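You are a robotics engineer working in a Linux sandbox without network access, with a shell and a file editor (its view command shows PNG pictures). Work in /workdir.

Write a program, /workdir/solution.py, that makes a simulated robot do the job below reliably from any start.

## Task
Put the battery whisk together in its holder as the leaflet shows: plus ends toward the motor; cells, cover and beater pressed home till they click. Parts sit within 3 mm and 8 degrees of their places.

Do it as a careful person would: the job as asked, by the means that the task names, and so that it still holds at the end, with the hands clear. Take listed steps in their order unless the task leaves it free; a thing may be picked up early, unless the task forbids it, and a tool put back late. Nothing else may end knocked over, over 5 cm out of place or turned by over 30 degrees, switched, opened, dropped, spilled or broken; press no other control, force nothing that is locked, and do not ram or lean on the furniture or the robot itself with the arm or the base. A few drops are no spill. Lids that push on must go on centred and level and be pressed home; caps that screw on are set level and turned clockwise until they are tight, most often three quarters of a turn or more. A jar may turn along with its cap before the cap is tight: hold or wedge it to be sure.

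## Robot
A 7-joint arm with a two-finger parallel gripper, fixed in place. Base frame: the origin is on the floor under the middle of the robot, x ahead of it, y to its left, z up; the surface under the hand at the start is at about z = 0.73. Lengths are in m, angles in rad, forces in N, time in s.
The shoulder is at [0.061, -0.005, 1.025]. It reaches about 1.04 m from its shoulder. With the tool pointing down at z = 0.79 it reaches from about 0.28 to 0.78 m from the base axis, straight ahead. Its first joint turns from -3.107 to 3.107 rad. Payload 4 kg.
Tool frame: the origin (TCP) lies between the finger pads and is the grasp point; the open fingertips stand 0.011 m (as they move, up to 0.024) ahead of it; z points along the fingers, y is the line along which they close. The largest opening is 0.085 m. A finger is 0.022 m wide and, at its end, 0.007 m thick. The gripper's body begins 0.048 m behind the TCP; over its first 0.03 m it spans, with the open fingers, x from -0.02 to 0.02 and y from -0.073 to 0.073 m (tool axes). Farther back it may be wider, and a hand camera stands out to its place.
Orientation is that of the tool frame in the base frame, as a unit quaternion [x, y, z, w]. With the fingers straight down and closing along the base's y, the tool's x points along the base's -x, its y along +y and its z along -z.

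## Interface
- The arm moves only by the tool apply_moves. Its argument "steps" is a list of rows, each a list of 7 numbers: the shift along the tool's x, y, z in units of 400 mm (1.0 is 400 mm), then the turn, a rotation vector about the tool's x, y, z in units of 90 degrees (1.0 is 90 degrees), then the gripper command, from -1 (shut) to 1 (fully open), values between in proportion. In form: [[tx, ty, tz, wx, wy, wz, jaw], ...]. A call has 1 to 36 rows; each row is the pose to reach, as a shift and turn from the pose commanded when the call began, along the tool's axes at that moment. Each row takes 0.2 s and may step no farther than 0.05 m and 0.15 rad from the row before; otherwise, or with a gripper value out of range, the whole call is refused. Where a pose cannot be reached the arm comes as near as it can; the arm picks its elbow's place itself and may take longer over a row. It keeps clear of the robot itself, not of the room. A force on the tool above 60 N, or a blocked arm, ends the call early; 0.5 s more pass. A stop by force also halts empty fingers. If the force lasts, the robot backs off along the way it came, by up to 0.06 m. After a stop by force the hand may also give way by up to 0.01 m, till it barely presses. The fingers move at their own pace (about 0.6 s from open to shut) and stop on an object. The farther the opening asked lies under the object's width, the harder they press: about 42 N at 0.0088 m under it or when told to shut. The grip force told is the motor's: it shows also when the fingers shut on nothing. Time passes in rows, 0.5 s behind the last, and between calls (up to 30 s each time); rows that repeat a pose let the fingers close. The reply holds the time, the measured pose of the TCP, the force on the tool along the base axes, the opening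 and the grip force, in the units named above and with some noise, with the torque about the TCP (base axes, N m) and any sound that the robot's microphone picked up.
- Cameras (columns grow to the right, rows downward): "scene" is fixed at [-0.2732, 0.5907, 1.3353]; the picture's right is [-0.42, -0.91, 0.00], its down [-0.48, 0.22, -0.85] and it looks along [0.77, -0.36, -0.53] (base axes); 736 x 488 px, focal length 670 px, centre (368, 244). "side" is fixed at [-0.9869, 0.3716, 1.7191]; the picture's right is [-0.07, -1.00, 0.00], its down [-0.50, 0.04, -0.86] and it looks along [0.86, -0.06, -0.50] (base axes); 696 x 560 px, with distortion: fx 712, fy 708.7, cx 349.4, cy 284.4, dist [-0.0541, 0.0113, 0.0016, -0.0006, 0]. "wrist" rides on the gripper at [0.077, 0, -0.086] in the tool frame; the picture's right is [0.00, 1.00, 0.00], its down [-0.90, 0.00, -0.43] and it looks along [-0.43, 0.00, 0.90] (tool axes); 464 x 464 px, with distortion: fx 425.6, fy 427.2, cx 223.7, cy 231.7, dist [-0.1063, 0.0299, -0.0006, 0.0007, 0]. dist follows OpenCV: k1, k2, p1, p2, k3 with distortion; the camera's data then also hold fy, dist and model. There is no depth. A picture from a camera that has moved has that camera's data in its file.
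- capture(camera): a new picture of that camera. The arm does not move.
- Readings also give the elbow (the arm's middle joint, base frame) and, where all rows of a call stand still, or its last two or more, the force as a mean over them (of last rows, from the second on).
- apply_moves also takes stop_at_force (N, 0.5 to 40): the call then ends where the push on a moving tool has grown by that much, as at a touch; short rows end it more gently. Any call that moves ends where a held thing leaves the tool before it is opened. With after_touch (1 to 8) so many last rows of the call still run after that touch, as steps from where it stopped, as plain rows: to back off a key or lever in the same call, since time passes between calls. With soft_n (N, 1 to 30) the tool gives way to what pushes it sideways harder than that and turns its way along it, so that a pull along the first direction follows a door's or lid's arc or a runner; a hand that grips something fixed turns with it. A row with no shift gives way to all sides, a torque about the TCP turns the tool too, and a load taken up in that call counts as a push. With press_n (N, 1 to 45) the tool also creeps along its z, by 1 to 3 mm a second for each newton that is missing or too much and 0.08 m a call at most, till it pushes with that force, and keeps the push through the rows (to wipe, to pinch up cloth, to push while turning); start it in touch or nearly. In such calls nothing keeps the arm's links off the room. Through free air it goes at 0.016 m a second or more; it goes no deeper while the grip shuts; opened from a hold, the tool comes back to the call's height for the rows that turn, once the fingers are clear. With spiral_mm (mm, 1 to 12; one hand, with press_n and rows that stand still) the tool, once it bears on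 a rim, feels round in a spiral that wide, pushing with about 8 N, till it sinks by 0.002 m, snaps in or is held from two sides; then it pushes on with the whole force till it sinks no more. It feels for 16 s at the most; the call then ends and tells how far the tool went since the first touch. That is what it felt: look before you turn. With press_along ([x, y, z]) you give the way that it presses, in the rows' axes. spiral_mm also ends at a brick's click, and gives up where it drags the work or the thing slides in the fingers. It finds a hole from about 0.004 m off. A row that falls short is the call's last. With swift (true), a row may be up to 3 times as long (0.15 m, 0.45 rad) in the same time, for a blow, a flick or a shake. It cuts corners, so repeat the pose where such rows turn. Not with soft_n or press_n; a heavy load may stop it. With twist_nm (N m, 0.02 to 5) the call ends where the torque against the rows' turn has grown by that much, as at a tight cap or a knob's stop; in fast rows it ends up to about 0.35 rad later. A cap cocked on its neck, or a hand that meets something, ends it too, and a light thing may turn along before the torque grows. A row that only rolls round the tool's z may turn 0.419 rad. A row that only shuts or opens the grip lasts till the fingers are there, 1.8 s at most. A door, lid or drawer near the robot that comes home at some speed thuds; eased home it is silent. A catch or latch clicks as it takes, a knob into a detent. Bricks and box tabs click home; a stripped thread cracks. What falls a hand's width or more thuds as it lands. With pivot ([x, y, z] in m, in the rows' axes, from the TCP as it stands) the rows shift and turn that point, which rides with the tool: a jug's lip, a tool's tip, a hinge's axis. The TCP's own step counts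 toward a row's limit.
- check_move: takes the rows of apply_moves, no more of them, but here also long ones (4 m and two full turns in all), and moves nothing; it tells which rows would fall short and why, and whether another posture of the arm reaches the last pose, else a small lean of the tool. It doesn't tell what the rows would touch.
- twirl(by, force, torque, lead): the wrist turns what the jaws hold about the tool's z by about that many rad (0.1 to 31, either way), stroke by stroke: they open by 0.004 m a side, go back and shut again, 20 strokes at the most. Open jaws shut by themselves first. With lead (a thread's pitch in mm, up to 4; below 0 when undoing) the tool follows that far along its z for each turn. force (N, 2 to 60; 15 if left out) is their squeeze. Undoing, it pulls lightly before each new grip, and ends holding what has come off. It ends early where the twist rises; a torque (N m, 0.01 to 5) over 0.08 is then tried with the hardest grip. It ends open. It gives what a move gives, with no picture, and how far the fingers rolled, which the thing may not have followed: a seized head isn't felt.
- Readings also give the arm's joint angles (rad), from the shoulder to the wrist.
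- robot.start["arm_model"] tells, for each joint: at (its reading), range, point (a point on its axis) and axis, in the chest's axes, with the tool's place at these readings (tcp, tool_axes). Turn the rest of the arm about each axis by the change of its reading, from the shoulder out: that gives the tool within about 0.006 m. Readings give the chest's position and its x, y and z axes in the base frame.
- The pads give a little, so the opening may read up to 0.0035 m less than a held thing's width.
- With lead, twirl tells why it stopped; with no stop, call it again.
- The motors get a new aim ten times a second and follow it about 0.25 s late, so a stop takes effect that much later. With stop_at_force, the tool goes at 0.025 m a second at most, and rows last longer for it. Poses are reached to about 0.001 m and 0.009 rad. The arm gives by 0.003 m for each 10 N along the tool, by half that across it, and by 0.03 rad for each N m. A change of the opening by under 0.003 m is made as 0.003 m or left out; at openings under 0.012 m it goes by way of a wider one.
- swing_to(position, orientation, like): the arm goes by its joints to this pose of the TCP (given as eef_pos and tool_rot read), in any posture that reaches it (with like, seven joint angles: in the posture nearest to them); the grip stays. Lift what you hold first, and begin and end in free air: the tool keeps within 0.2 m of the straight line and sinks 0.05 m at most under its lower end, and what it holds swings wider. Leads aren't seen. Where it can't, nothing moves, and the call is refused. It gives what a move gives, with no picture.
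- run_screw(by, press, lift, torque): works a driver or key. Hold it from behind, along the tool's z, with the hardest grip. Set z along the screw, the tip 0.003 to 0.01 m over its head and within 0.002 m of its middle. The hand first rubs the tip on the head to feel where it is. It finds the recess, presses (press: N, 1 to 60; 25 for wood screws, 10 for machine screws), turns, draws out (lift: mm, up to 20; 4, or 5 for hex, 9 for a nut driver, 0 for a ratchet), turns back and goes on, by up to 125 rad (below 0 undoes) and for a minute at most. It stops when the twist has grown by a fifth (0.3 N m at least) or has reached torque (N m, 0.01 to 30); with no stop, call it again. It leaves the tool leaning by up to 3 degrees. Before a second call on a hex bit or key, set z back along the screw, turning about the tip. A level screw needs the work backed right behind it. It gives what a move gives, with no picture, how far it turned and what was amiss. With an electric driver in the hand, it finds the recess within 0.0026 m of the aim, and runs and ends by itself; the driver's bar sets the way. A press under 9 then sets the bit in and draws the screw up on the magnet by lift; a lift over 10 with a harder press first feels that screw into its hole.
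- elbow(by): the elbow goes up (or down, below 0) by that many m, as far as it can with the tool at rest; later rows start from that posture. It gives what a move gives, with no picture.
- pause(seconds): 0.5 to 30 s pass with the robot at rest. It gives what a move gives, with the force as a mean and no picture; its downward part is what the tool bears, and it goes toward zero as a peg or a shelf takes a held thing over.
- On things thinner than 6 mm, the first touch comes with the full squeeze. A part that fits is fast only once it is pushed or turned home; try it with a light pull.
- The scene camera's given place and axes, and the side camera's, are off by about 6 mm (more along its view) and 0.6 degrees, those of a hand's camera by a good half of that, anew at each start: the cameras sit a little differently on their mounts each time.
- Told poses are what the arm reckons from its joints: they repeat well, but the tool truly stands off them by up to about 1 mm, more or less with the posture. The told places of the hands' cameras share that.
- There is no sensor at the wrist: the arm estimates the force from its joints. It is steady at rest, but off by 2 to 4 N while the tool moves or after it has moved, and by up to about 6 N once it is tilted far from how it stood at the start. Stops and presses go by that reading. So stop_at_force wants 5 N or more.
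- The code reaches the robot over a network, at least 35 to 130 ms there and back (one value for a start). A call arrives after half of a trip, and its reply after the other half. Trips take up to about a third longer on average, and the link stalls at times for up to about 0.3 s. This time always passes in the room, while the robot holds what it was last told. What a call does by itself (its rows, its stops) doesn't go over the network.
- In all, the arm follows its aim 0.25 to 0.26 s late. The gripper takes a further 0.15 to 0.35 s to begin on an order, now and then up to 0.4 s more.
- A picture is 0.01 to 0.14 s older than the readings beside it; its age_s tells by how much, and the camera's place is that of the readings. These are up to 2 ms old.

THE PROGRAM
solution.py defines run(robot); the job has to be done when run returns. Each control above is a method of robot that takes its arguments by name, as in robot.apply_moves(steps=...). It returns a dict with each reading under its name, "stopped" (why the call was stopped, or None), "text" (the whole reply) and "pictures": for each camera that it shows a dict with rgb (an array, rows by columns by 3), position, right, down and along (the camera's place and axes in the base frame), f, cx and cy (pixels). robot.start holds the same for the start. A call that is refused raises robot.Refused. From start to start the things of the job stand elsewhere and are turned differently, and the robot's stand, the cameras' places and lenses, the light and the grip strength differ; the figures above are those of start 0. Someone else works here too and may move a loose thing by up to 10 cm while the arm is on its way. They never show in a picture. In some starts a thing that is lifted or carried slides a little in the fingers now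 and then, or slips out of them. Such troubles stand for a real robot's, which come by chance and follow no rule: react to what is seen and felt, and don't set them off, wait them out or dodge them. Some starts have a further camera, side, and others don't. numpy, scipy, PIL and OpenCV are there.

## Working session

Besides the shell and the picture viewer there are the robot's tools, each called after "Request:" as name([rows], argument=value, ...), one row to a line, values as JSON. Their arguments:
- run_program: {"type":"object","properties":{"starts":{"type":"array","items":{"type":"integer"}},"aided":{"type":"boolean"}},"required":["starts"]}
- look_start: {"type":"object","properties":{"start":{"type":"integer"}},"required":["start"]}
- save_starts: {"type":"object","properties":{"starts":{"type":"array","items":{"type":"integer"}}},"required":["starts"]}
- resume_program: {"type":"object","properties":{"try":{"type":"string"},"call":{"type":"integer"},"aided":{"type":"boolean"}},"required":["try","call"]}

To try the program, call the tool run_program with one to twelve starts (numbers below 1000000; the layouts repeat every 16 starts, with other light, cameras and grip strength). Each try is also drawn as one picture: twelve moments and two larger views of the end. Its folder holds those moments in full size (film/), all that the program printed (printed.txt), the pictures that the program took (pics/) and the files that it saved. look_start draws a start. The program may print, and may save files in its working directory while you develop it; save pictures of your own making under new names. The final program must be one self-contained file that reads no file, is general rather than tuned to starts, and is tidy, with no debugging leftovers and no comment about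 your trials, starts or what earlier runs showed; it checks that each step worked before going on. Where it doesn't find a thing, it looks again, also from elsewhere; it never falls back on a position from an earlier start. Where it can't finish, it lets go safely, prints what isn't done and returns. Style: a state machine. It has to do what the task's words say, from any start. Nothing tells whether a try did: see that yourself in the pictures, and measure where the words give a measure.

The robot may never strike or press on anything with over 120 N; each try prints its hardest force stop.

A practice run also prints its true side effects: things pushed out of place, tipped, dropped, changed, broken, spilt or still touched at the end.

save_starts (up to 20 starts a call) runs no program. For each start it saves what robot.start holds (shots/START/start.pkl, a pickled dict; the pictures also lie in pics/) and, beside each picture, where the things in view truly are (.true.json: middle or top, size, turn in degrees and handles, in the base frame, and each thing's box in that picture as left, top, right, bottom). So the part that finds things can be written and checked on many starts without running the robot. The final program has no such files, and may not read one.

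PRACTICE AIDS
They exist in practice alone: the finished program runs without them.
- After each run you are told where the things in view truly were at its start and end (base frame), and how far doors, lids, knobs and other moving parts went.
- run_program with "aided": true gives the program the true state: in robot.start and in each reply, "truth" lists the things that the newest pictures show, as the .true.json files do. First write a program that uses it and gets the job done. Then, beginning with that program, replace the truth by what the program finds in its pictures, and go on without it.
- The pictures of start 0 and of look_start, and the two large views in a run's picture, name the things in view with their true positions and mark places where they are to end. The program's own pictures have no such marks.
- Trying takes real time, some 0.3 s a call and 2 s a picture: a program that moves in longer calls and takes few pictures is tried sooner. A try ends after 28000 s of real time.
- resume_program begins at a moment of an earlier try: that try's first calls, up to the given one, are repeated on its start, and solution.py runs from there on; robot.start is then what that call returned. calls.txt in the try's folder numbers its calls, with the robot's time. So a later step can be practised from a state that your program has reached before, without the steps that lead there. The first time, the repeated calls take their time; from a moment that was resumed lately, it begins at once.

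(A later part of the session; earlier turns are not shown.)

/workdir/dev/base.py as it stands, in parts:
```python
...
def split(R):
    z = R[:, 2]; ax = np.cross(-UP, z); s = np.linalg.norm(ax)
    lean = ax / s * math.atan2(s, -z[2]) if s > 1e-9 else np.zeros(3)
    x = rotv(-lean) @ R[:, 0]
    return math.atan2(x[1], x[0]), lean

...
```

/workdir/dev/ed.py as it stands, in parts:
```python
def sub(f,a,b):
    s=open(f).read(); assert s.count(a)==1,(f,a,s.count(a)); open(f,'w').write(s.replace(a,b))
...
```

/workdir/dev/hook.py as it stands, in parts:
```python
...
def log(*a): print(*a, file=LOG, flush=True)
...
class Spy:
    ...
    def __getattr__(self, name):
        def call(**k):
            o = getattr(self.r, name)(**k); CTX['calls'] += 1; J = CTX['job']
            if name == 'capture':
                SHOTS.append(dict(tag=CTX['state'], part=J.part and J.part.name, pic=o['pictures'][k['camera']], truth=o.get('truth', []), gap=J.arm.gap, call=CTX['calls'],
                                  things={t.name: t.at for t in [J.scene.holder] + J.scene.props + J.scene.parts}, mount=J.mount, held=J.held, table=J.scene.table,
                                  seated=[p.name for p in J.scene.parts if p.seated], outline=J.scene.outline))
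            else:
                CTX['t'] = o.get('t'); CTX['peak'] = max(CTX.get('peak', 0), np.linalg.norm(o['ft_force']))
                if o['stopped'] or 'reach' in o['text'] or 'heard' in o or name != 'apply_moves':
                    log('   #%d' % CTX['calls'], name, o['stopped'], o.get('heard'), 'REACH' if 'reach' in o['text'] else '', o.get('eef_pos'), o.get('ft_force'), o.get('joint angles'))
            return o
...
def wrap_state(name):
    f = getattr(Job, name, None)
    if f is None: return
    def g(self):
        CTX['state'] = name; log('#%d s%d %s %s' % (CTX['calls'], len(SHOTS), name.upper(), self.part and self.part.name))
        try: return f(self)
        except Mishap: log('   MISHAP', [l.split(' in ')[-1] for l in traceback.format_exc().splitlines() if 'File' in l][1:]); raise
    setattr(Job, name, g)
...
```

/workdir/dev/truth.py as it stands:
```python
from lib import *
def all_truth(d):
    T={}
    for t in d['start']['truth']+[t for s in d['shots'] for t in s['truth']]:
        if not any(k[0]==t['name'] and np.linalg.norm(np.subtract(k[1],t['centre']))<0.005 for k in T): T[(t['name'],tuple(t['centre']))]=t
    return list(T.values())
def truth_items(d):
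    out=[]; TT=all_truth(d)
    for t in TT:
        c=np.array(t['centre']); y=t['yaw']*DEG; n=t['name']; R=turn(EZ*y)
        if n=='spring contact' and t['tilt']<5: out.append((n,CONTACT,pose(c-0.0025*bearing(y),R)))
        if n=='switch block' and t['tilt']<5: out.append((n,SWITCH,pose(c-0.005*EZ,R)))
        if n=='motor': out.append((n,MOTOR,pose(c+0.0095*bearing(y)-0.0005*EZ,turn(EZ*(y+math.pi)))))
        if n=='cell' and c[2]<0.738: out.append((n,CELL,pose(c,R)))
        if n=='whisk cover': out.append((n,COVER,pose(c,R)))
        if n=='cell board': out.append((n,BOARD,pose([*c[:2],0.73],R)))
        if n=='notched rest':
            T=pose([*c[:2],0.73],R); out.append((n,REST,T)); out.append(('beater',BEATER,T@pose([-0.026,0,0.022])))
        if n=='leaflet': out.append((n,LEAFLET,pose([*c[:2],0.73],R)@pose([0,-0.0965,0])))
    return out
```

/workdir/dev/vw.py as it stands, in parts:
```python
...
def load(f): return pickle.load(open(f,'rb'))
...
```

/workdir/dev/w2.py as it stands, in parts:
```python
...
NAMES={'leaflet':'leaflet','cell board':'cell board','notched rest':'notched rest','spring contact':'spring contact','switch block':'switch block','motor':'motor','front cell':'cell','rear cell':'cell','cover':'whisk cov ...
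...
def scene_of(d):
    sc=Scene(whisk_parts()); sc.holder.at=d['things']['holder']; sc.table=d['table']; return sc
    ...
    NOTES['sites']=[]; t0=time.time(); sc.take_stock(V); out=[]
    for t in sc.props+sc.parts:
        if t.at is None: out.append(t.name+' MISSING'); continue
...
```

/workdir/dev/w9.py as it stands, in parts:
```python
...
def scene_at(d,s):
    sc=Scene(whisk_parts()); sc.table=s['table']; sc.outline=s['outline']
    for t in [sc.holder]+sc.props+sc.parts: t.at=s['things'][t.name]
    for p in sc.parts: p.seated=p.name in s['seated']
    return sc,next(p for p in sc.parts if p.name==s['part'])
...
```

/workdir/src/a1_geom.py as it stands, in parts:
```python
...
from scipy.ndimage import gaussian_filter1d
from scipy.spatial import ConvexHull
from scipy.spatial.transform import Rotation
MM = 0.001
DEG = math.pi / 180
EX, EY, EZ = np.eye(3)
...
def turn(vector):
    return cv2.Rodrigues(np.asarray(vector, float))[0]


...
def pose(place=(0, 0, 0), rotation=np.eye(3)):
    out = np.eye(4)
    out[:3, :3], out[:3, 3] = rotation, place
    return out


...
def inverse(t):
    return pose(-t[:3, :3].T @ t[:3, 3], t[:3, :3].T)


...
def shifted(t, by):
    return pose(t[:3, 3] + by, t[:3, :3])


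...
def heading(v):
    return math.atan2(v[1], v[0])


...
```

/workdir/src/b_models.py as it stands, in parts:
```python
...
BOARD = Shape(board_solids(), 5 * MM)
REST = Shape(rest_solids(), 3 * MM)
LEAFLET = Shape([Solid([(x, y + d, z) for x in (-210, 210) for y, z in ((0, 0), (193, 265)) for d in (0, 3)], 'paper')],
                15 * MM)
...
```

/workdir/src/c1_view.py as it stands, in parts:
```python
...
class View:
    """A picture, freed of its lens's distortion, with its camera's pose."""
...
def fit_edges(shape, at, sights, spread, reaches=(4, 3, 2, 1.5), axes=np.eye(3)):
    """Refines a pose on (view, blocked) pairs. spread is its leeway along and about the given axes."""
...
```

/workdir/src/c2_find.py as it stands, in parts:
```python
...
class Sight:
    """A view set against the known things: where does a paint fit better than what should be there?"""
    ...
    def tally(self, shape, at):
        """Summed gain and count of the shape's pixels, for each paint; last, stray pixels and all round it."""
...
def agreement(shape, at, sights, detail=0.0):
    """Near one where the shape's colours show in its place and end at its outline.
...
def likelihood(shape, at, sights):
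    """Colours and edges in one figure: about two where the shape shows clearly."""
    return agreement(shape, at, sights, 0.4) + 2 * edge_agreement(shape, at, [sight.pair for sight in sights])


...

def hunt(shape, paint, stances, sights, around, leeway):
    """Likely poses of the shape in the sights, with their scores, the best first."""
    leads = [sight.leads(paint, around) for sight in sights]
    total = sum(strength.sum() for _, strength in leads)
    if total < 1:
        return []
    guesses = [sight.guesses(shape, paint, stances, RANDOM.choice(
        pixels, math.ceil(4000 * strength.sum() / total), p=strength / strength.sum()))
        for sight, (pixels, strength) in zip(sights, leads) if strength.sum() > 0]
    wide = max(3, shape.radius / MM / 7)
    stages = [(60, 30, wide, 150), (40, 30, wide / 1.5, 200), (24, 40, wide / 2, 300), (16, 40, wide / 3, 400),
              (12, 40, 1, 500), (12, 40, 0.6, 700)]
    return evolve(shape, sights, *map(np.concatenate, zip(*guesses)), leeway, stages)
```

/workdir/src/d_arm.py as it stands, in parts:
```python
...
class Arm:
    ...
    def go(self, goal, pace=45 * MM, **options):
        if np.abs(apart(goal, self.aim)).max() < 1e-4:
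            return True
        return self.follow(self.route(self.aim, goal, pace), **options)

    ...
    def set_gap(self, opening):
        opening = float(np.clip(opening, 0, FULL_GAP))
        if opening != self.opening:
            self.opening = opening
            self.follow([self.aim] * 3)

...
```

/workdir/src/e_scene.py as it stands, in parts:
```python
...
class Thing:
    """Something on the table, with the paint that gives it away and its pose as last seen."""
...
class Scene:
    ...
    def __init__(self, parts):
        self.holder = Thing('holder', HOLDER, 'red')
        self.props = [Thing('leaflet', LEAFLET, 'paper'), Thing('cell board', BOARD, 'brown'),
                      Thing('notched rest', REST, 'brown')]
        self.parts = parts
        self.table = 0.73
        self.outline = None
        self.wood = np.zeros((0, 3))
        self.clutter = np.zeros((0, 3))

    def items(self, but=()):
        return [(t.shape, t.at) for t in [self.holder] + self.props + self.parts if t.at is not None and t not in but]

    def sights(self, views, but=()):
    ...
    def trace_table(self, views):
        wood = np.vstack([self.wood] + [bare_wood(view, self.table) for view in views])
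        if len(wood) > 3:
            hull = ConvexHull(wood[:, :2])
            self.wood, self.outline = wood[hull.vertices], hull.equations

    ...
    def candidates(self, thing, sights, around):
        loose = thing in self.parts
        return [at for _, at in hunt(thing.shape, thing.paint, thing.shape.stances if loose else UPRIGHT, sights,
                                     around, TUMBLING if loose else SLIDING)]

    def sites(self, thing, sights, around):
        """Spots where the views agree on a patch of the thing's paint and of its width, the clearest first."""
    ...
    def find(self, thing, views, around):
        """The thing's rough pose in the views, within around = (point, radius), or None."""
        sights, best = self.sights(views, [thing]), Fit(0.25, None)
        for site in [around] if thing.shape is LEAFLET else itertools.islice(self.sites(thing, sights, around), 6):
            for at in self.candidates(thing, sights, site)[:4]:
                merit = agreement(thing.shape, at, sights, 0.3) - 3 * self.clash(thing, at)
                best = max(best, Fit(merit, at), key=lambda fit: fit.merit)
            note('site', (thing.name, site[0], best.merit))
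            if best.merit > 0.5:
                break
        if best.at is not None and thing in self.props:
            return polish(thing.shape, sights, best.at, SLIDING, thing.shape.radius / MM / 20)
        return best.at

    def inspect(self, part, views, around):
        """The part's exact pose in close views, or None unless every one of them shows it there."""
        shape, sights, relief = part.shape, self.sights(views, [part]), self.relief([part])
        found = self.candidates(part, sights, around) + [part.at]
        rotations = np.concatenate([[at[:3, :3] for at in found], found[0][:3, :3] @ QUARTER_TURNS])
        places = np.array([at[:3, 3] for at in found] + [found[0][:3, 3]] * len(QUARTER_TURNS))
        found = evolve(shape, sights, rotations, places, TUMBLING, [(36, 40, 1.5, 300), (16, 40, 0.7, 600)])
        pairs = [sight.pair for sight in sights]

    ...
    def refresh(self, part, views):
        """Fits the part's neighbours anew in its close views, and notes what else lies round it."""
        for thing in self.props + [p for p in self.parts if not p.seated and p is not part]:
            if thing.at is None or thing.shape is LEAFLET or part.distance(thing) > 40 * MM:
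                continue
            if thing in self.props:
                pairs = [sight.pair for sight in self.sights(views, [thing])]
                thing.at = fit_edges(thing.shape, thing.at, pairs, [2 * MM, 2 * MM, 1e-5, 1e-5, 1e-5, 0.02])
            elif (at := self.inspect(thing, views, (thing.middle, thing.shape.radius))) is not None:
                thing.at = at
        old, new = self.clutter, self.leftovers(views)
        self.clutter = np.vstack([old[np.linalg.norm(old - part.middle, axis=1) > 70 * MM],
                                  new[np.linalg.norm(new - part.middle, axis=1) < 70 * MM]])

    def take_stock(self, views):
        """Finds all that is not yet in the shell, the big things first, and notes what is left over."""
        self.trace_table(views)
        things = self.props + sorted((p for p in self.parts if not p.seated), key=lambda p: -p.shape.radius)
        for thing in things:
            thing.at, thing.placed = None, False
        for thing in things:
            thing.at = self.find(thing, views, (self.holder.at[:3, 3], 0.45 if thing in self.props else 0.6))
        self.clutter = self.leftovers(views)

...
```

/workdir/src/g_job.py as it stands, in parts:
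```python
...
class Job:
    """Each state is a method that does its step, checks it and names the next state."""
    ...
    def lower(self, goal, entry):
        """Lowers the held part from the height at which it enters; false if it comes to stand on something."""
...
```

```bash
cd /workdir && sed -n 1,30p src/a1_geom.py && cat > /tmp/e.py <<'E'
from ed import *
sub('src/a1_geom.py', "from scipy.spatial import", "from scipy.optimize import minimize\nfrom scipy.spatial import")
sub('src/c2_find.py', '''def hunt(shape''', '''def cover_most(shape, sights, at):
    """The pose, slid on the table, in which a big shape covers the most pixels of its paint."""
    def slid(step):
        return at @ pose([*step[:2], 0], turn(EZ * step[2] / shape.radius))

    start = np.vstack([np.zeros(3), np.diag([30, -8, 8]) * MM])
    return slid(minimize(lambda step: -sum(sight.tally(shape, slid(step))[0, :-1].sum() for sight in sights), start[0],
                         method='Nelder-Mead', options=dict(initial_simplex=start, maxfev=45)).x)


def hunt(shape''')
sub('src/e_scene.py', "for site in [around] if thing.shape is LEAFLET else itertools.islice(self.sites(thing, sights, around), 6):", "for site in itertools.islice(self.sites(thing, sights, around), 6):")
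sub('src/e_scene.py', '''    def inspect(self''', '''    def find_leaflet(self, views):
        """The leaflet's pose, or None. It rises above the table's outline, so that is left out of the fit."""
        sights = [Sight(view, self.items([self.leaflet]), self.table, None) for view in views]
        for rough in self.candidates(self.leaflet, self.sights(views, [self.leaflet]), (self.holder.at[:3, 3], 0.45))[:4]:
            at = cover_most(LEAFLET, sights, rough)
            if agreement(LEAFLET, at, sights) > 0.2:
                return at
        return None

    def inspect(self''')
sub('src/e_scene.py', """        self.props = [Thing('leaflet', LEAFLET, 'paper'), Thing('cell board', BOARD, 'brown'),
                      Thing('notched rest', REST, 'brown')]
""", """        self.leaflet = Thing('leaflet', LEAFLET, 'paper')
        self.props = [Thing('cell board', BOARD, 'brown'), Thing('notched rest', REST, 'brown')]
""")
sub('src/e_scene.py', """        return [(t.shape, t.at) for t in [self.holder] + self.props + self.parts if t.at is not None and t not in but]
""", """        things = [self.holder, self.leaflet] + self.props + self.parts
        return [(thing.shape, thing.at) for thing in things if thing.at is not None and thing not in but]
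""")
sub('src/e_scene.py', "if thing.at is None or thing.shape is LEAFLET or part.distance", "if thing.at is None or part.distance")
sub('src/e_scene.py', """            thing.at, thing.placed = None, False
        for thing in things:
""", """            thing.at, thing.placed = None, False
        self.leaflet.at = self.find_leaflet(views)
        for thing in things:
""")
E
./py /tmp/e.py; sed -i 's/\[J.scene.holder\] + J.scene.props/[J.scene.holder, J.scene.leaflet] + J.scene.props/g' dev/hook.py dev/resume.py; sed -i 's/\[sc.holder\]+sc.props/[sc.holder,sc.leaflet]+sc.props/' dev/*.py; sed -i 's/for t in sc.props+sc.parts:/for t in sc.props+sc.parts:/' dev/w2.py; grep -n "props" dev/resume.py dev/w8.py dev/w9.py dev/y*.py | head -20
cat > dev/z1.py <<'E'
from w2 import *
for run in sorted(glob.glob('/workdir/runs/'+sys.argv[1])):
    try: d=load(run+'/data.pkl')
    except Exception: continue
    if d.get('things',{}).get('holder') is None: continue
    sc=scene_of(d); V=[View(s['pic'],d['mount'],s['gap']) for s in d['shots'] if s['tag'] in('survey','calibrate')][:12]
    if len(V)<8: continue
    sc.trace_table(V); H=sc.holder.at
    T=min([T for n,_,T in truth_items(d) if n=='leaflet'],key=lambda T:np.linalg.norm(T[:3,3]-H[:3,3]))
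    def rel(at): h=inverse(T)@at; return '(%.0f %.0f %.1f)'%(h[0,3]*1000,h[1,3]*1000,heading(h[:3,0])/DEG)
    t0=time.time(); at=sc.find_leaflet(V); t0=time.time()-t0
    S0=[Sight(v,sc.items(),sc.table,None) for v in V]
    print(run[-11:],'%.1fs'%t0,'MISSING' if at is None else rel(at)+' %.2f'%agreement(LEAFLET,at,S0),end='; ')
E
./py dev/z1.py '0[12]*'
```

```text
import contextlib
import enum
import functools
import itertools
import math
from collections import namedtuple

import cv2
import numpy as np
from scipy.ndimage import gaussian_filter1d
from scipy.spatial import ConvexHull
from scipy.spatial.transform import Rotation

MM = 0.001
DEG = math.pi / 180
EX, EY, EZ = np.eye(3)


# ---------------------------------------------------------------- rigid poses

def turn(vector):
    return cv2.Rodrigues(np.asarray(vector, float))[0]


def turn_vector(rotation):
    return Rotation.from_matrix(rotation).as_rotvec()


def pose(place=(0, 0, 0), rotation=np.eye(3)):
    out = np.eye(4)
dev/resume.py:9:    for t in [sc.holder] + sc.props + sc.parts: t.at = s['things'][t.name]
dev/resume.py:16:    pickle.dump(dict(shots=SHOTS, start=CTX['d']['start'], things={t.name: t.at for t in [J.scene.holder, J.scene.leaflet] + J.scene.props + J.scene.parts}, mount=J.mount, table=J.scene.table), open('data.pkl', 'wb'))
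dev/w8.py:6:    for t in sc.props+sc.parts: t.at=d['things'][t.name]
dev/w9.py:5:    for t in [sc.holder,sc.leaflet]+sc.props+sc.parts: t.at=s['things'][t.name]
010_start32 1.9s (1 -0 0.0) 0.58; 010_start36 1.8s (1 2 -0.1) 0.64; 010_start46 1.9s (3 -0 0.3) 0.62; 012_start38 1.8s (-4 2 0.1) 0.59; 012_start40 1.9s (-2 0 -0.4) 0.56; 012_start41 2.7s (-1 2 -0.9) 0.51; 013_start38 2.9s (-4 3 0.2) 0.59; 013_start41 2.4s (0 1 -0.6) 0.52; 014_start48 2.6s (-0 1 0.7) 0.57; 014_start49 2.7s (1 2 0.0) 0.65; 014_start52 2.7s (1 -1 -0.2) 0.59; 014_start58 2.5s (-5 3 0.1) 0.61; 015_start48 2.7s (0 1 0.8) 0.57; 015_start52 2.7s (2 -0 -0.2) 0.57; 015_start59 2.6s (1 1 -0.2) 0.62; 015_start61 2.4s (3 4 0.2) 0.67; 015_start62 2.6s (0 1 0.6) 0.61; 015_start63 2.5s (1 2 0.5) 0.59; 021_start64 2.6s (-1 1 0.7) 0.57; 021_start66 2.4s (1 -0 0.3) 0.61; 021_start67 2.5s (2 1 -0.3) 0.68; 021_start69 2.7s (-0 -1 -0.1) 0.59; 021_start71 2.8s (2 3 0.2) 0.60; 021_start72 3.0s (-2 3 -0.4) 0.55; 022_start82 2.5s (2 0 0.3) 0.53; 022_start84 2.6s (2 2 -0.2) 0.57; 022_start86 2.8s (-5 3 0.2) 0.61; 022_start89 2.5s (1 1 -0.3) 0.58; 022_start90 2.5s (-4 3 -0.1) 0.57; 022_start92 2.4s (2 1 0.1) 0.65; 023_start80 2.7s (2 2 0.5) 0.60; 023_start81 2.7s (2 1 -0.3) 0.65; 023_start91 2.5s (-2 0 -0.4) 0.68; 023_start93 2.6s (0 -0 -0.0) 0.69; 023_start94 3.0s (-0 -0 0.6) 0.63; 023_start95 2.3s (-2 3 0.4) 0.53; 
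```

```bash
cd /workdir && f(){ echo "== $1"; cut -c1-200 runs/$1/log.txt | grep -v "^   each\|^   ends\|offset\|CHOOSE\|shell\|hover" | sed -n "$2"; }; f 023_start94 6,42p; f 023_start81 6,50p; f 023_start95 6,26p; f 022_start86 6,26p
```

```text
== 023_start94
#43 s14 TAKE_STOCK None
#43 s14 LOCATE spring contact
   fit 1.88 rival 1.80 at [ 156.4 -170.4  -17.7] up [-0. -0.  1.] yaw 127
#49 s16 GRIP spring contact
   plan ('cost 1.41 width 3 open 19 lean 15', [-0.1, 0.0, 28.7], None, '', 'bite 1.00')
#53 s17 LOCATE spring contact
   fit 2.12 rival 1.99 at [ 156.3 -170.3  -17.7] up [ 0. -0.  1.] yaw 127
#60 s19 GRIP spring contact
   plan ('cost 1.41 width 3 open 19 lean 15', [-0.1, 0.0, 28.7], None, '', 'bite 1.00')
#64 s20 LOCATE spring contact
   fit 2.11 rival 2.01 at [ 156.4 -170.4  -17.7] up [ 0. -0.  1.] yaw 127
#71 s22 GRIP spring contact
   plan ('cost 1.41 width 3 open 19 lean 15', [-0.1, 0.0, 28.7], None, '', 'bite 1.00')
#75 s23 LOCATE spring contact
   fit 2.02 rival 1.94 at [ 156.3 -170.4  -17.7] up [ 0. -0.  1.] yaw 127
#82 s25 GRIP spring contact
   plan ('cost 1.41 width 3 open 19 lean 15', [-0.1, 0.0, 28.7], None, '', 'bite 1.00')
   arrived True [-0.1 -0.2 0.1 | 0.2 0.0 -0.3]
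   gap (0.0031, 27.3, array([ 0.9, -1.7,  1.6]))
#90 s26 SEAT spring contact
   load 1.83 [0.2 -0.1 0.0 | 0.0 0.1 -0.0] 1.57 [-2.9 -0.1 6.1 | 0.0 3.0 -0.0] 1.61 [0.2 -0.1 0.0 | 1.5 0.1 0.0] gap 0.0031
   sink 0.009 True [0.1 0.3 -0.1 | 0.0 -0.0 0.0] [-0.2  0.2  0.2]
   sink 0.0035 True [0.3 -0.5 -0.7 | -0.4 -0.0 0.1] [1.6 0.5 0.5]
   sink 0 True [0.3 -0.5 -0.1 | -0.3 0.1 0.0] [0.8 0.9 2.3]
#104 s27 CHECK spring contact
   fit 1.44 rival 1.24 at [-75.3  -0.9   8. ] up [-0.  0.  1.] yaw -0
#111 s29 LOCATE switch block
   fit 2.11 rival 0.48 at [-211.  -110.7  -17. ] up [0.01 0.   1.  ] yaw 114
#117 s31 GRIP switch block
   plan ('cost 0.03 width 20 open 36 lean 1', [0.0, 0.0, 24.3], None, '', 'bite 1.00')
   arrived True [0.3 0.3 0.1 | -0.2 -0.3 0.4]
   gap (0.0201, 29.3, array([-1. , -0.4,  2.2]))
#125 s32 SEAT switch block
   load 1.89 [-0.6 -0.0 0.1 | -0.0 -1.9 0.0] 1.21 [-6.6 -0.0 10.2 | -0.0 1.1 0.0] gap 0.0201
   sink 0.009 True [-0.3 0.0 0.6 | -0.3 0.1 -0.1] [ 0.3 -0.8  0.9]
   sink 0.0035 True [-0.1 -0.4 -0.6 | 0.1 -0.1 -0.1] [0.5 0.  1.3]
   sink 0 True [0.1 -0.3 1.1 | 0.2 -0.0 -0.1] [ 0.7  -1.49  3.9 ]
== 023_start81
#47 s16 LOCATE spring contact
   fit 1.95 rival 1.81 at [  63.  -174.8  -18.2] up [-0. -0.  1.] yaw 121
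#53 s18 GRIP spring contact
   plan ('cost 0.68 width 3 open 19 lean 15', [0.1, 0.0, 28.7], None, '', 'bite 1.00')
#57 s19 LOCATE spring contact
   #61 elbow None None REACH [0.5157, 0.2698, 0.8158] [-1.3, -1.4, 0.0] [0.344, 0.794, -0.325, 1.504, 0.298, 0.894, 1.895]
   fit -0.66 rival -0.67 at [  63.2 -174.6  -18.2] up [-0. -0.  1.] yaw -61
   fit -0.64 rival -0.65 at [  63.5 -174.9  -18.2] up [-0.  0.  1.] yaw 117
#68 s22 SEARCH spring contact
#75 s24 LOCATE spring contact
   fit 2.05 rival 1.99 at [   0.6 -200.4  -17.2] up [-0.    0.01  1.  ] yaw 122
#81 s26 GRIP spring contact
   plan ('cost 0.56 width 3 open 19 lean 15', [0.1, 0.0, 28.7], None, '', 'bite 1.00')
   arrived True [-0.9 0.6 -0.3 | -0.2 -0.4 -0.1]
   gap (0.0033, 37.8, array([ 0.6, -1.7, -0.6]))
#89 s27 SEAT spring contact
   load 1.00 [-0.3 0.1 0.0 | 0.0 0.2 0.0] 1.00 [-3.8 0.0 0.4 | 0.0 -17.5 0.0] 1.00 [-0.3 0.3 0.0 | -0.9 0.2 -0.0] gap 0.0033
   sink 0.009 True [-0.1 0.1 -0.2 | 0.2 -0.0 -0.1] [ 1.43 -1.4  -0.  ]
   sink 0.0035 True [0.2 1.3 4.2 | 0.1 -0.1 -0.0] [ 1.37 -2.32  4.7 ]
   load 1.00 [-0.2 0.0 0.0 | 0.0 -0.3 0.0] 1.00 [-1.1 0.0 2.1 | 0.0 -15.8 0.0] 1.00 [-0.2 0.2 0.0 | 3.3 -0.2 -0.0] gap 0.0033
   sink 0.009 True [-0.7 0.3 -0.1 | 0.3 0.1 0.4] [ 0.52 -2.19  0.2 ]
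   sink 0.0035 True [0.5 -0.3 0.1 | -0.2 -0.1 -0.0] [ 0.43 -0.28  0.1 ]
   sink 0 True [0.7 0.3 0.8 | -0.2 -0.1 -0.0] [-0.14 -0.43  0.9 ]
#107 s29 CHECK spring contact
   fit 1.47 rival 1.20 at [-74.9  -0.8   8. ] up [-0.  0.  1.] yaw -1
#115 s31 LOCATE switch block
   fit 1.72 rival 0.04 at [173.1 -41.9 -17.7] up [0.02 0.   1.  ] yaw -167
#121 s33 GRIP switch block
   plan ('cost 0.04 width 20 open 36 lean 1', [0.0, 0.0, 24.3], None, '', 'bite 1.00')
   arrived True [-0.6 -0.5 -0.6 | -0.0 -0.0 -0.1]
   gap (0.02, 39.1, array([ 0.1, -0.8,  0.7]))
#129 s34 SEAT switch block
   load 2.13 [-0.0 0.1 0.1 | 0.0 -0.8 0.0] 1.00 [-8.9 0.0 14.3 | -0.0 29.4 0.0] gap 0.02
   sink 0.009 True [-0.1 -0.0 0.1 | 0.0 -0.1 0.0] [-0.13 -1.56 -0.6 ]
   sink 0.0035 True [0.0 0.2 -0.2 | 0.0 -0.1 0.0] [ 1.49 -0.34  1.5 ]
   sink 0 True [0.1 0.9 2.1 | 0.2 -0.2 0.0] [ 1.01 -2.26  4.2 ]
#140 s35 CHECK switch block
   fit 1.90 rival 1.51 at [44.3  1.   8.5] up [ 0.01 -0.    1.  ] yaw -0
#148 s37 LOCATE motor
   fit 1.93 rival 1.61 at [ 191.2 -181.7  -18.7] up [ 0.  0. -1.] yaw 30
#154 s39 GRIP motor
   plan ('cost 0.06 width 20 open 36 lean 0', [0.0, 0.0, 20.9], None, '', 'bite 1.00')
   arrived True [0.5 0.2 0.1 | 0.1 0.2 -0.4]
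   gap (0.0204, 37.8, array([ 1.2, -0.7,  0.3]))
#162 s40 SEAT motor
== 023_start95
#42 s14 LOCATE spring contact
   fit 1.87 rival 1.77 at [-149.4  -12.9  -17.6] up [-0.  0.  1.] yaw -103
   fit 1.98 rival 1.95 at [-114.4  -74.6  -13.3] up [ 0.22 -0.76 -0.62] yaw -73
#48 s16 GRIP spring contact
   plan ('cost 0.48 width 3 open 19 lean 15', [0.1, 0.0, 28.7], None, '', 'bite 1.00')
   arrived True [0.5 0.0 -0.6 | 0.0 0.1 0.1]
   gap (0.0032, 38.6, array([-0.4,  0.2,  1.3]))
#56 s17 SEAT spring contact
   #57 apply_moves stopped in row 2: the held thing left the tool; the commanded pose is now the measured one None  [0.4616, 0.4763, 0.8094] [-0.6, 0.3, -1.3] [1.307, 1.157, 0.89, 0.965, -0.553, 1.339
#57 s17 RECOVER spring contact
#58 s17 LOCATE spring contact
   fit 2.06 rival 1.92 at [-163.4   -9.8  -17.6] up [-0.  0.  1.] yaw -106
#65 s19 GRIP spring contact
   plan ('cost 0.48 width 3 open 19 lean 15', [0.1, 0.0, 28.7], None, '', 'bite 1.00')
   arrived True [0.4 -0.1 -1.2 | -0.7 0.1 -0.1]
   gap (0.0032, 38.7, array([0.1, 1.2, 0.8]))
#73 s20 SEAT spring contact
   load 1.44 [-0.3 -0.0 -0.0 | -0.0 0.5 -0.0] 1.00 [-6.1 0.0 -2.8 | 0.0 -19.2 -0.0] 1.25 [-0.3 -0.0 0.0 | -0.3 0.5 -0.0] gap 0.0032
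   sink 0.009 True [0.0 -0.1 0.1 | 0.2 0.0 0.0] [-0.14 -0.7   1.9 ]
   sink 0.0035 True [0.0 -0.4 0.5 | -0.4 0.1 0.0] [ 0.22 -0.91  1.7 ]
   sink 0 True [0.0 -0.0 0.2 | -0.3 0.0 0.0] [ 0.36 -0.35  2.  ]
== 022_start86
#42 s14 LOCATE spring contact
   fit 2.32 rival 2.13 at [304.8 -56.5 -17.2] up [-0. -0.  1.] yaw -175
#48 s16 GRIP spring contact
   plan ('cost 1.38 width 3 open 19 lean 8', [-0.1, 0.0, 28.7], None, 'graze', 'bite 1.00')
   arrived True [-0.6 0.1 0.8 | -0.0 -0.1 0.0]
   gap (0.0031, 31.6, array([-0.9, -0.4,  1.5]))
#56 s17 SEAT spring contact
   #57 apply_moves stopped in row 4: the held thing left the tool; the commanded pose is now the measured one None  [0.7184, 0.1504, 0.8354] [-1.8, 0.0, -1.7] [0.353, 1.0, 0.414, 0.976, -0.475, 1.143,
#57 s17 RECOVER spring contact
#58 s17 LOCATE spring contact
   fit 1.99 rival 1.84 at [304.2 -58.2 -17.1] up [-0. -0.  1.] yaw -175
#65 s19 GRIP spring contact
   plan ('cost 1.36 width 3 open 19 lean 8', [-0.1, 0.0, 28.7], None, 'graze', 'bite 1.00')
   arrived True [0.4 0.1 1.1 | -0.0 -0.0 0.1]
   gap (0.0031, 30.8, array([-2.4, -1.5, -1.1]))
#73 s20 SEAT spring contact
   load 2.07 [-1.0 -0.0 -0.1 | 0.0 0.1 -0.0] 1.33 [-3.6 0.0 5.1 | -0.0 -3.0 0.0] 2.01 [-0.9 -0.0 -0.1 | 2.2 0.1 0.0] gap 0.0031
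   sink 0.009 True [0.0 0.2 -0.3 | 0.1 -0.1 -0.1] [-2.05 -1.34  0.6 ]
   sink 0.0035 True [0.2 0.0 0.0 | 0.1 -0.1 -0.1] [-0.99 -1.83  1.5 ]
   sink 0 True [0.2 0.9 0.2 | -0.1 0.1 0.0] [-0.92 -0.92  1.2 ]
#83 s21 CHECK spring contact
```

```bash
cd /workdir && cat > dev/z2.py <<'E'
import glob,re,numpy as np,collections,sys
np.set_printoptions(precision=1,suppress=True,linewidth=200)
D=collections.defaultdict(list)
for f in sorted(glob.glob('/workdir/runs/'+sys.argv[1]+'/log.txt')):
    st=None
    for l in open(f):
        m=re.match(r'#\d+ s\d+ (\w+) (.*)',l)
        if m: st,p=m.groups()
        elif st=='CHECK' and 'offset' in l: D[p].append([float(x) for x in re.findall(r'-?\d+\.\d',l)])
for p,v in D.items():
    v=np.array(v); print(p,len(v),'mean',v.mean(0),'min',v.min(0),'max',v.max(0))
E
./py dev/z2.py '02[1-3]*'; cat > dev/z3.py <<'E'
from w2 import *
out={}
for run in sorted(glob.glob('/workdir/runs/'+sys.argv[1])):
    d=load(run+'/data.pkl'); sc=scene_of(d)
    for i,s in enumerate(d['shots']):
        if s['tag']!='grip': continue
        for t in [sc.holder,sc.leaflet]+sc.props+sc.parts: t.at=s['things'][t.name]
        sc.outline=s['outline']; p=next(p for p in sc.parts if p.name==s['part']); S=sc.sights([View(s['pic'],s['mount'],s['gap'])],[p])
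        e=min([np.linalg.norm(p.middle-t['centre']) for t in s['truth'] if t['name']==NAMES[p.name]]+[1])
        at=fit_edges(p.shape, p.at, [S[0].pair], [1 * MM, 1 * MM, 0.1 * MM, 1e-4, 1e-4, 0.3 * MM / p.shape.radius])
        out.setdefault(p.name.split()[-1],[]).append((agreement(p.shape,p.at,S),likelihood(p.shape,at,S),'%s:%d%s'%(run[-2:],i,' MOVED' if e>0.005 else '')))
for k,v in out.items(): print(k,len(v),'; '.join('%.2f %.2f %s'%x for x in sorted(v)[:9]), 'minlik %.2f'%min(x[1] for x in v if 'MOV' not in x[2]))
E
./py dev/z3.py '02[1-3]*'; ./py - <<'E'
import pickle
d=pickle.load(open('runs/023_start81/data.pkl','rb'))
for i in (31,35): print([t for t in d['shots'][i]['truth'] if t['name'] in ('switch block',)])
E
```

```text
spring contact 18 mean [ 0.3  0.3  0.  -5.8 -2.7  6.1] min [  -0.8   -1.1    0.  -100.7  -49.8   -1.1] max [  7.4   3.9   0.3   0.1   0.3 107.9]
switch block 17 mean [-0.1  0.2  0.8  0.1 -0.1  0. ] min [-0.8 -1.   0.  -0.4 -0.8 -1. ] max [1.  1.  1.8 1.4 0.6 0.6]
motor 17 mean [-0.   0.3  0.1 -0.9  0.3  0.3] min [-0.7 -0.4 -0.8 -4.8 -0.1 -1.2] max [0.6 0.8 1.1 5.4 1.8 1.3]
front cell 17 mean [ 1.  -0.2  0.   0.   0.1  0. ] min [ 0.2 -0.7 -0.1  0.  -0.1 -0.3] max [1.7 0.5 1.7 0.  1.3 0.3]
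rear cell 16 mean [ 1.3 -0.2 -0.1  0.   0.  -0.1] min [ 0.6 -1.  -0.1 -0.  -0.1 -0.5] max [ 1.8  0.1  0.  -0.   0.3  0.4]
cover 16 mean [ 0.   0.   0.2 -0.1  0.1  0. ] min [-0.9 -0.5 -1.8 -1.4 -0.2 -0.1] max [1.2 0.7 4.1 1.2 0.4 0.2]
beater 16 mean [-0.4 -0.5 -1.6  0.   1.3  0.3] min [-1.2 -2.2 -3.8  0.  -0.1 -0.6] max [ 0.1  0.6 -1.2  0.   4.3  1.2]
contact 35 -0.89 -0.81 81:18 MOVED; 0.05 1.26 94:22; 0.13 1.55 94:19; 0.20 1.61 94:16; 0.20 1.61 94:25; 0.31 1.59 91:16; 0.32 1.37 64:22; 0.35 1.67 66:33; 0.51 1.94 64:42 minlik 1.26
block 22 0.21 1.58 91:22; 0.67 2.31 71:25; 0.69 1.95 92:22; 0.71 2.00 94:31; 0.71 2.34 95:25; 0.71 2.15 90:33; 0.72 2.10 80:32; 0.72 2.13 64:62; 0.72 2.05 69:25 minlik 1.58
motor 18 0.37 1.38 84:29; 0.38 1.31 94:37; 0.43 1.48 89:28; 0.43 1.54 69:31; 0.45 1.61 82:28; 0.46 1.44 86:31; 0.47 1.21 93:29; 0.49 1.39 64:68; 0.51 1.38 90:39 minlik 1.21
cell 35 -0.97 -0.77 94:43 MOVED; -0.97 -0.77 91:34 MOVED; 0.47 1.55 91:37; 0.49 1.55 81:45; 0.50 1.75 67:43; 0.50 1.72 84:41; 0.52 1.48 89:40; 0.53 1.58 84:35; 0.54 1.67 95:37 minlik 1.32
cover 16 0.70 2.38 71:49; 0.74 2.48 93:47; 0.74 2.53 82:46; 0.74 2.36 81:57; 0.76 2.36 95:49; 0.77 2.38 69:52; 0.77 2.36 94:58; 0.77 2.28 64:86; 0.78 2.29 92:46 minlik 2.27
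beater 16 0.24 1.48 95:55; 0.30 1.49 64:92; 0.33 1.49 81:64; 0.36 1.44 80:62; 0.36 1.51 67:55; 0.39 1.60 72:65; 0.40 1.74 69:58; 0.40 1.62 86:55; 0.41 1.70 84:56 minlik 1.44
[{'name': 'switch block', 'centre': [0.673, 0.292, 0.742], 'size': [0.012, 0.02, 0.024], 'yaw': 148.0, 'tilt': 0, 'foot_top_z': [0.73, 0.754]}]
[{'name': 'switch block', 'centre': [0.612, 0.414, 0.768], 'size': [0.012, 0.02, 0.024], 'yaw': -45.0, 'tilt': 0, 'foot_top_z': [0.756, 0.78]}]
```

```bash
cd /workdir && ./py - <<'E'
import pickle,glob
for r in sorted(glob.glob('runs/02[23]*/data.pkl'))[:12]:
    d=pickle.load(open(r,'rb'))
    S=d['shots']; 
    if S[-1]['part']!='beater': continue
    g=lambda s,n:[(t['centre'][2],t['tilt'],t['foot_top_z']) for t in s['truth'] if t['name']==n]
    print(r[14:18],'before',g(S[-4],'motor'),'held',g(S[-3],'beater'),'after',g(S[-1],'motor'),g(S[-1],'beater'),g(S[-1],'whisk shell'),g(S[-1],'whisk cover'))
E
```

```text
82/d before [(0.764, 90, [0.756, 0.771])] held [(0.772, 90, [0.76, 0.784])] after [(0.764, 93, [0.755, 0.773])] [(0.76, 93, [0.746, 0.775])] [(0.759, 0, [0.752, 0.766])] [(0.767, 0, [0.759, 0.776])]
84/d before [(0.764, 90, [0.756, 0.771])] held [(0.771, 90, [0.76, 0.783])] after [(0.764, 93, [0.755, 0.773])] [(0.759, 94, [0.743, 0.776])] [(0.759, 0, [0.752, 0.766])] [(0.767, 0, [0.759, 0.776])]
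86/d before [(0.764, 90, [0.756, 0.771])] held [(0.772, 90, [0.758, 0.785])] after [(0.764, 93, [0.755, 0.773])] [(0.76, 94, [0.743, 0.776])] [(0.759, 0, [0.752, 0.766])] [(0.767, 0, [0.759, 0.776])]
89/d before [(0.764, 90, [0.756, 0.771])] held [(0.772, 90, [0.76, 0.784])] after [(0.764, 93, [0.755, 0.773])] [(0.76, 93, [0.745, 0.775])] [(0.759, 0, [0.752, 0.766])] [(0.767, 0, [0.759, 0.776])]
90/d before [(0.764, 90, [0.756, 0.771])] held [(0.771, 90, [0.757, 0.785])] after [(0.764, 93, [0.755, 0.773])] [(0.76, 94, [0.742, 0.777])] [(0.759, 0, [0.752, 0.766])] [(0.767, 0, [0.759, 0.776])]
92/d before [(0.764, 90, [0.756, 0.771])] held [(0.772, 90, [0.76, 0.784])] after [(0.764, 93, [0.755, 0.773])] [(0.761, 93, [0.746, 0.775])] [(0.759, 0, [0.752, 0.766])] [(0.767, 0, [0.759, 0.776])]
80/d before [(0.764, 90, [0.756, 0.771])] held [(0.773, 90, [0.762, 0.784])] after [(0.764, 93, [0.755, 0.773])] [(0.76, 94, [0.745, 0.775])] [(0.759, 0, [0.752, 0.766])] [(0.767, 0, [0.759, 0.776])]
81/d before [(0.764, 90, [0.756, 0.771])] held [(0.772, 90, [0.759, 0.785])] after [(0.764, 93, [0.755, 0.773])] [(0.76, 93, [0.744, 0.776])] [(0.759, 0, [0.752, 0.766])] [(0.767, 0, [0.759, 0.776])]
93/d before [(0.764, 90, [0.756, 0.771])] held [(0.771, 90, [0.759, 0.783])] after [(0.764, 93, [0.755, 0.773])] [(0.76, 93, [0.745, 0.775])] [(0.759, 0, [0.752, 0.766])] [(0.767, 0, [0.759, 0.776])]
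94/d before [(0.764, 90, [0.756, 0.771])] held [(0.77, 91, [0.755, 0.786])] after [(0.764, 94, [0.755, 0.773])] [(0.759, 95, [0.74, 0.778])] [(0.759, 0, [0.752, 0.766])] [(0.767, 0, [0.759, 0.776])]
95/d before [(0.764, 90, [0.756, 0.771])] held [(0.769, 95, [0.752, 0.787])] after [(0.764, 93, [0.755, 0.773])] [(0.76, 94, [0.743, 0.776])] [(0.759, 0, [0.752, 0.766])] [(0.767, 0, [0.759, 0.776])]
```

```bash
cd /workdir && cat dev/resume.py; ls dev; cat dev/x3.py | head -40; grep -n "" runs/022_start82/calls.txt | sed -n 288,300p | cut -c1-200; ./py -c "
import pickle
d=pickle.load(open('runs/022_start82/data.pkl','rb')); print([(i,s['tag'],s['call']) for i,s in enumerate(d['shots'])][-5:])"
```

```text
def job_at(robot, run, shot):
    d = pickle.load(open('/workdir/runs/%s/data.pkl' % run, 'rb')); s = d['shots'][shot]
    for st in State: wrap_state(st.name.lower())
    spy = Spy(robot); spy.start = dict(d['start']); spy.start.update(robot.start)
    J = CTX['job'] = Job(spy); sc = J.scene; CTX['d'] = d
    sc.table, sc.outline, J.mount, J.calibrated = s['table'], s['outline'], s['mount'], True
    sc.trace_table([View(x['pic'], s['mount'], x['gap']) for x in d['shots'][:shot] if x['tag'] == 'survey'][:8])
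    for t in [sc.holder] + sc.props + sc.parts: t.at = s['things'][t.name]
    for p in sc.parts: p.seated = p.name in s['seated']
    J.part = next((p for p in sc.parts if p.name == s['part']), None)
    J.arm.opening = J.arm.gap
    J.look()
    return J
def finish(J):
    pickle.dump(dict(shots=SHOTS, start=CTX['d']['start'], things={t.name: t.at for t in [J.scene.holder, J.scene.leaflet] + J.scene.props + J.scene.parts}, mount=J.mount, table=J.scene.table), open('data.pkl', 'wb'))
def drive(J, state, until=lambda J, state: False):
    try:
        while state is not State.DONE and not until(J, state):
            try: state = getattr(J, state.name.lower())()
            except Mishap:
                J.mishaps += 1; state = State.RECOVER if J.mishaps < 10 else State.LEAVE
    except Exception: log(traceback.format_exc()); print(traceback.format_exc()[-600:])
base.py
cal.pkl
cols.pkl
corr7.npy
corr7_0.npy
corr7_1.npy
e1.py
e2.py
e3.py
e4.py
e5.py
e6.py
e7.py
ed.py
hook.py
kin.py
lib.py
resume.py
sheet.py
shots.py
show.py
t1.py
t2.py
t3.py
t4.py
t5.py
t6.py
t7.py
t8.py
t9.py
truth.py
u1.py
u2.py
u3.py
u4.py
u5.py
v0.py
vw.py
w1.py
w2.py
w3.py
w4.py
w5.py
w6.py
w7.py
w8.py
w9.py
x1.py
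x2.py
x3.py
y1.py
y2.py
y3.py
y4.py
y5.py
y6.py
y7.py
z1.py
z2.py
z3.py

def run(robot):
    J = job_at(robot, '017_start52', 11); arm = J.arm
    p = J.part; top = 0.746
    A = arm.aim
    for depth in (4.5, 5, 5.5, 6, 6.5, 7, 7.5, 8, 4, 3.5):
        arm.set_gap(0.019)
        arm.go(A, pace=8 * MM)
        g = A.copy(); g[:2, 3] = p.at[:2, 3]; g[2, 3] = top + tip_length(0.003) - depth * MM
        arm.home_in(g, -EZ)
        z0 = arm.tool[2, 3]
        arm.set_gap(0)
        log('depth', depth, 'model %.1f -> %.1f' % ((top + tip_length(0.003) - z0) / MM, (top + tip_length(0.003) - arm.tool[2, 3]) / MM), arm.gap, arm.reply['finger_force'], arm.force)
    arm.set_gap(0.019); arm.rise(0.03)
    finish(J)
288:288 436.6 s apply_moves
289:289 437.7 s apply_moves
290:290 438.7 s apply_moves
291:291 439.8 s apply_moves
292:292 440.8 s apply_moves
293:293 443.1 s apply_moves
294:294 445.6 s apply_moves
295:295 446.8 s apply_moves
296:296 447.9 s apply_moves
297:297 449.5 s apply_moves
298:298 450.9 s apply_moves
299:299 451.8 s apply_moves
300:300 451.9 s capture
[(51, 'locate', 273), (52, 'grip', 277), (53, 'push_on', 285), (54, 'check', 300), (55, 'check', 303)]
```

```bash
cd /workdir && sed -i 's/for t in \[sc.holder\] + sc.props/for t in [sc.holder, sc.leaflet] + sc.props/' dev/resume.py && cat > dev/x4.py <<'E'

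def run(robot):
    for st in State: wrap_state(st.name.lower())
    d = pickle.load(open('/workdir/runs/022_start82/data.pkl', 'rb'))
    spy = Spy(robot); spy.start = dict(d['start']); spy.start.update(robot.start)
    J = CTX['job'] = Job(spy); arm = J.arm; arm.opening = 0.0015
    out = d['things']['holder'][:3, 0]
    def show(tag):
        o = robot.capture(camera='scene')
        print(tag, arm.force, [(t['name'], t['centre'], t['tilt'], t['foot_top_z']) for t in o['truth'] if t['name'] in ('motor', 'beater')])
    show('held')
    arm.go(shifted(arm.aim, 1.5 * MM * out), pace=2 * MM); show('eased')
    arm.go(shifted(arm.aim, 1.0 * MM * EZ), pace=2 * MM); show('raised')
    arm.set_gap(0.02); show('open')
    robot.pause(seconds=3); show('later')
E
./mkx dev/x4.py
```

```text
(no output)
```

Request:
resume_program(try="022_start82", call=293, aided=true)

```text
start 82: the program ran to its end; ended at 452 s after 9 calls; force stops 0; side effects: none; picture: runs/024_start82/film.png
truly, at the start (base frame, m): spring contact middle [0.181, 0.391, 0.738], turned 140.0 degrees; switch block middle [0.465, 0.15, 0.742], turned 172.0 degrees; motor middle [0.585, 0.129, 0.738], turned 129.0 degrees; cell middle [0.502, 0.439, 0.737], turned -165.0 degrees; cell middle [0.561, 0.234, 0.737], turned -128.0 degrees; whisk cover middle [0.343, 0.546, 0.738], turned -166.0 degrees; beater middle [0.616, 0.304, 0.752], turned -146.0 degrees; lolly stick middle [0.021, 0.587, 0.789], turned -45.0 degrees; lolly stick middle [0.064, 0.629, 0.789], turned -45.0 degrees; lolly stick middle [0.106, 0.672, 0.789], turned -45.0 degrees; slotted block middle [0.032, 0.661, 0.759], turned -45.0 degrees; lolly stick middle [-0.042, 0.651, 0.789], turned -45.0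 degrees; lolly stick middle [0.0, 0.693, 0.789], turned -45.0 degrees; lolly stick middle [0.042, 0.735, 0.789], turned -45.0 degrees; cell board middle [0.361, 0.29, 0.737], turned -45.0 degrees; whisk shell middle [0.439, 0.374, 0.759], turned -45.0 degrees
truly, at the end (base frame, m): spring contact middle [0.388, 0.426, 0.764], turned -45.0 degrees; switch block middle [0.47, 0.343, 0.768], turned -45.0 degrees; motor middle [0.492, 0.322, 0.764], turned 135.0 degrees; cell middle [0.446, 0.368, 0.763], turned -45.0 degrees; cell middle [0.41, 0.404, 0.763], turned -45.0 degrees; whisk cover middle [0.439, 0.374, 0.767], turned -45.0 degrees; beater middle [0.537, 0.276, 0.76], turned 168.0 degrees; notched rest middle [0.602, 0.318, 0.741], turned -43.0 degrees; whisk shell middle [0.439, 0.374, 0.759], turned -45.0 degrees; cell board middle [0.361, 0.29, 0.737], turned -45.0 degrees; leaflet middle [0.66, 0.527, 0.863], turned -43.0 degrees; mill hopper middle [0.799, 0.078, 0.751], turned 135.0 degrees; hopper cover middle [0.707, -0.014, 0.741], turned 135.0 degrees
held [ 7.2 -7.9  0.5] [('motor', [0.492, 0.322, 0.764], 89, [0.756, 0.772]), ('beater', [0.537, 0.277, 0.765], 90, [0.753, 0.777])]
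eased [ 7.  -7.1  0.3] [('motor', [0.492, 0.322, 0.764], 89, [0.756, 0.772]), ('beater', [0.537, 0.277, 0.765], 90, [0.753, 0.777])]
raised [ 6.9 -7.2  0.3] [('motor', [0.492, 0.322, 0.764], 89, [0.756, 0.772]), ('beater', [0.537, 0.277, 0.765], 90, [0.753, 0.777])]
open [ 1.  -1.2  0.1] [('motor', [0.492, 0.322, 0.764], 93, [0.755, 0.773]), ('beater', [0.537, 0.276, 0.76], 93, [0.746, 0.775])]
later [ 1.  -1.2  0.1] [('motor', [0.492, 0.322, 0.764], 93, [0.755, 0.773]), ('beater', [0.537, 0.276, 0.76], 93, [0.746, 0.775])]
```

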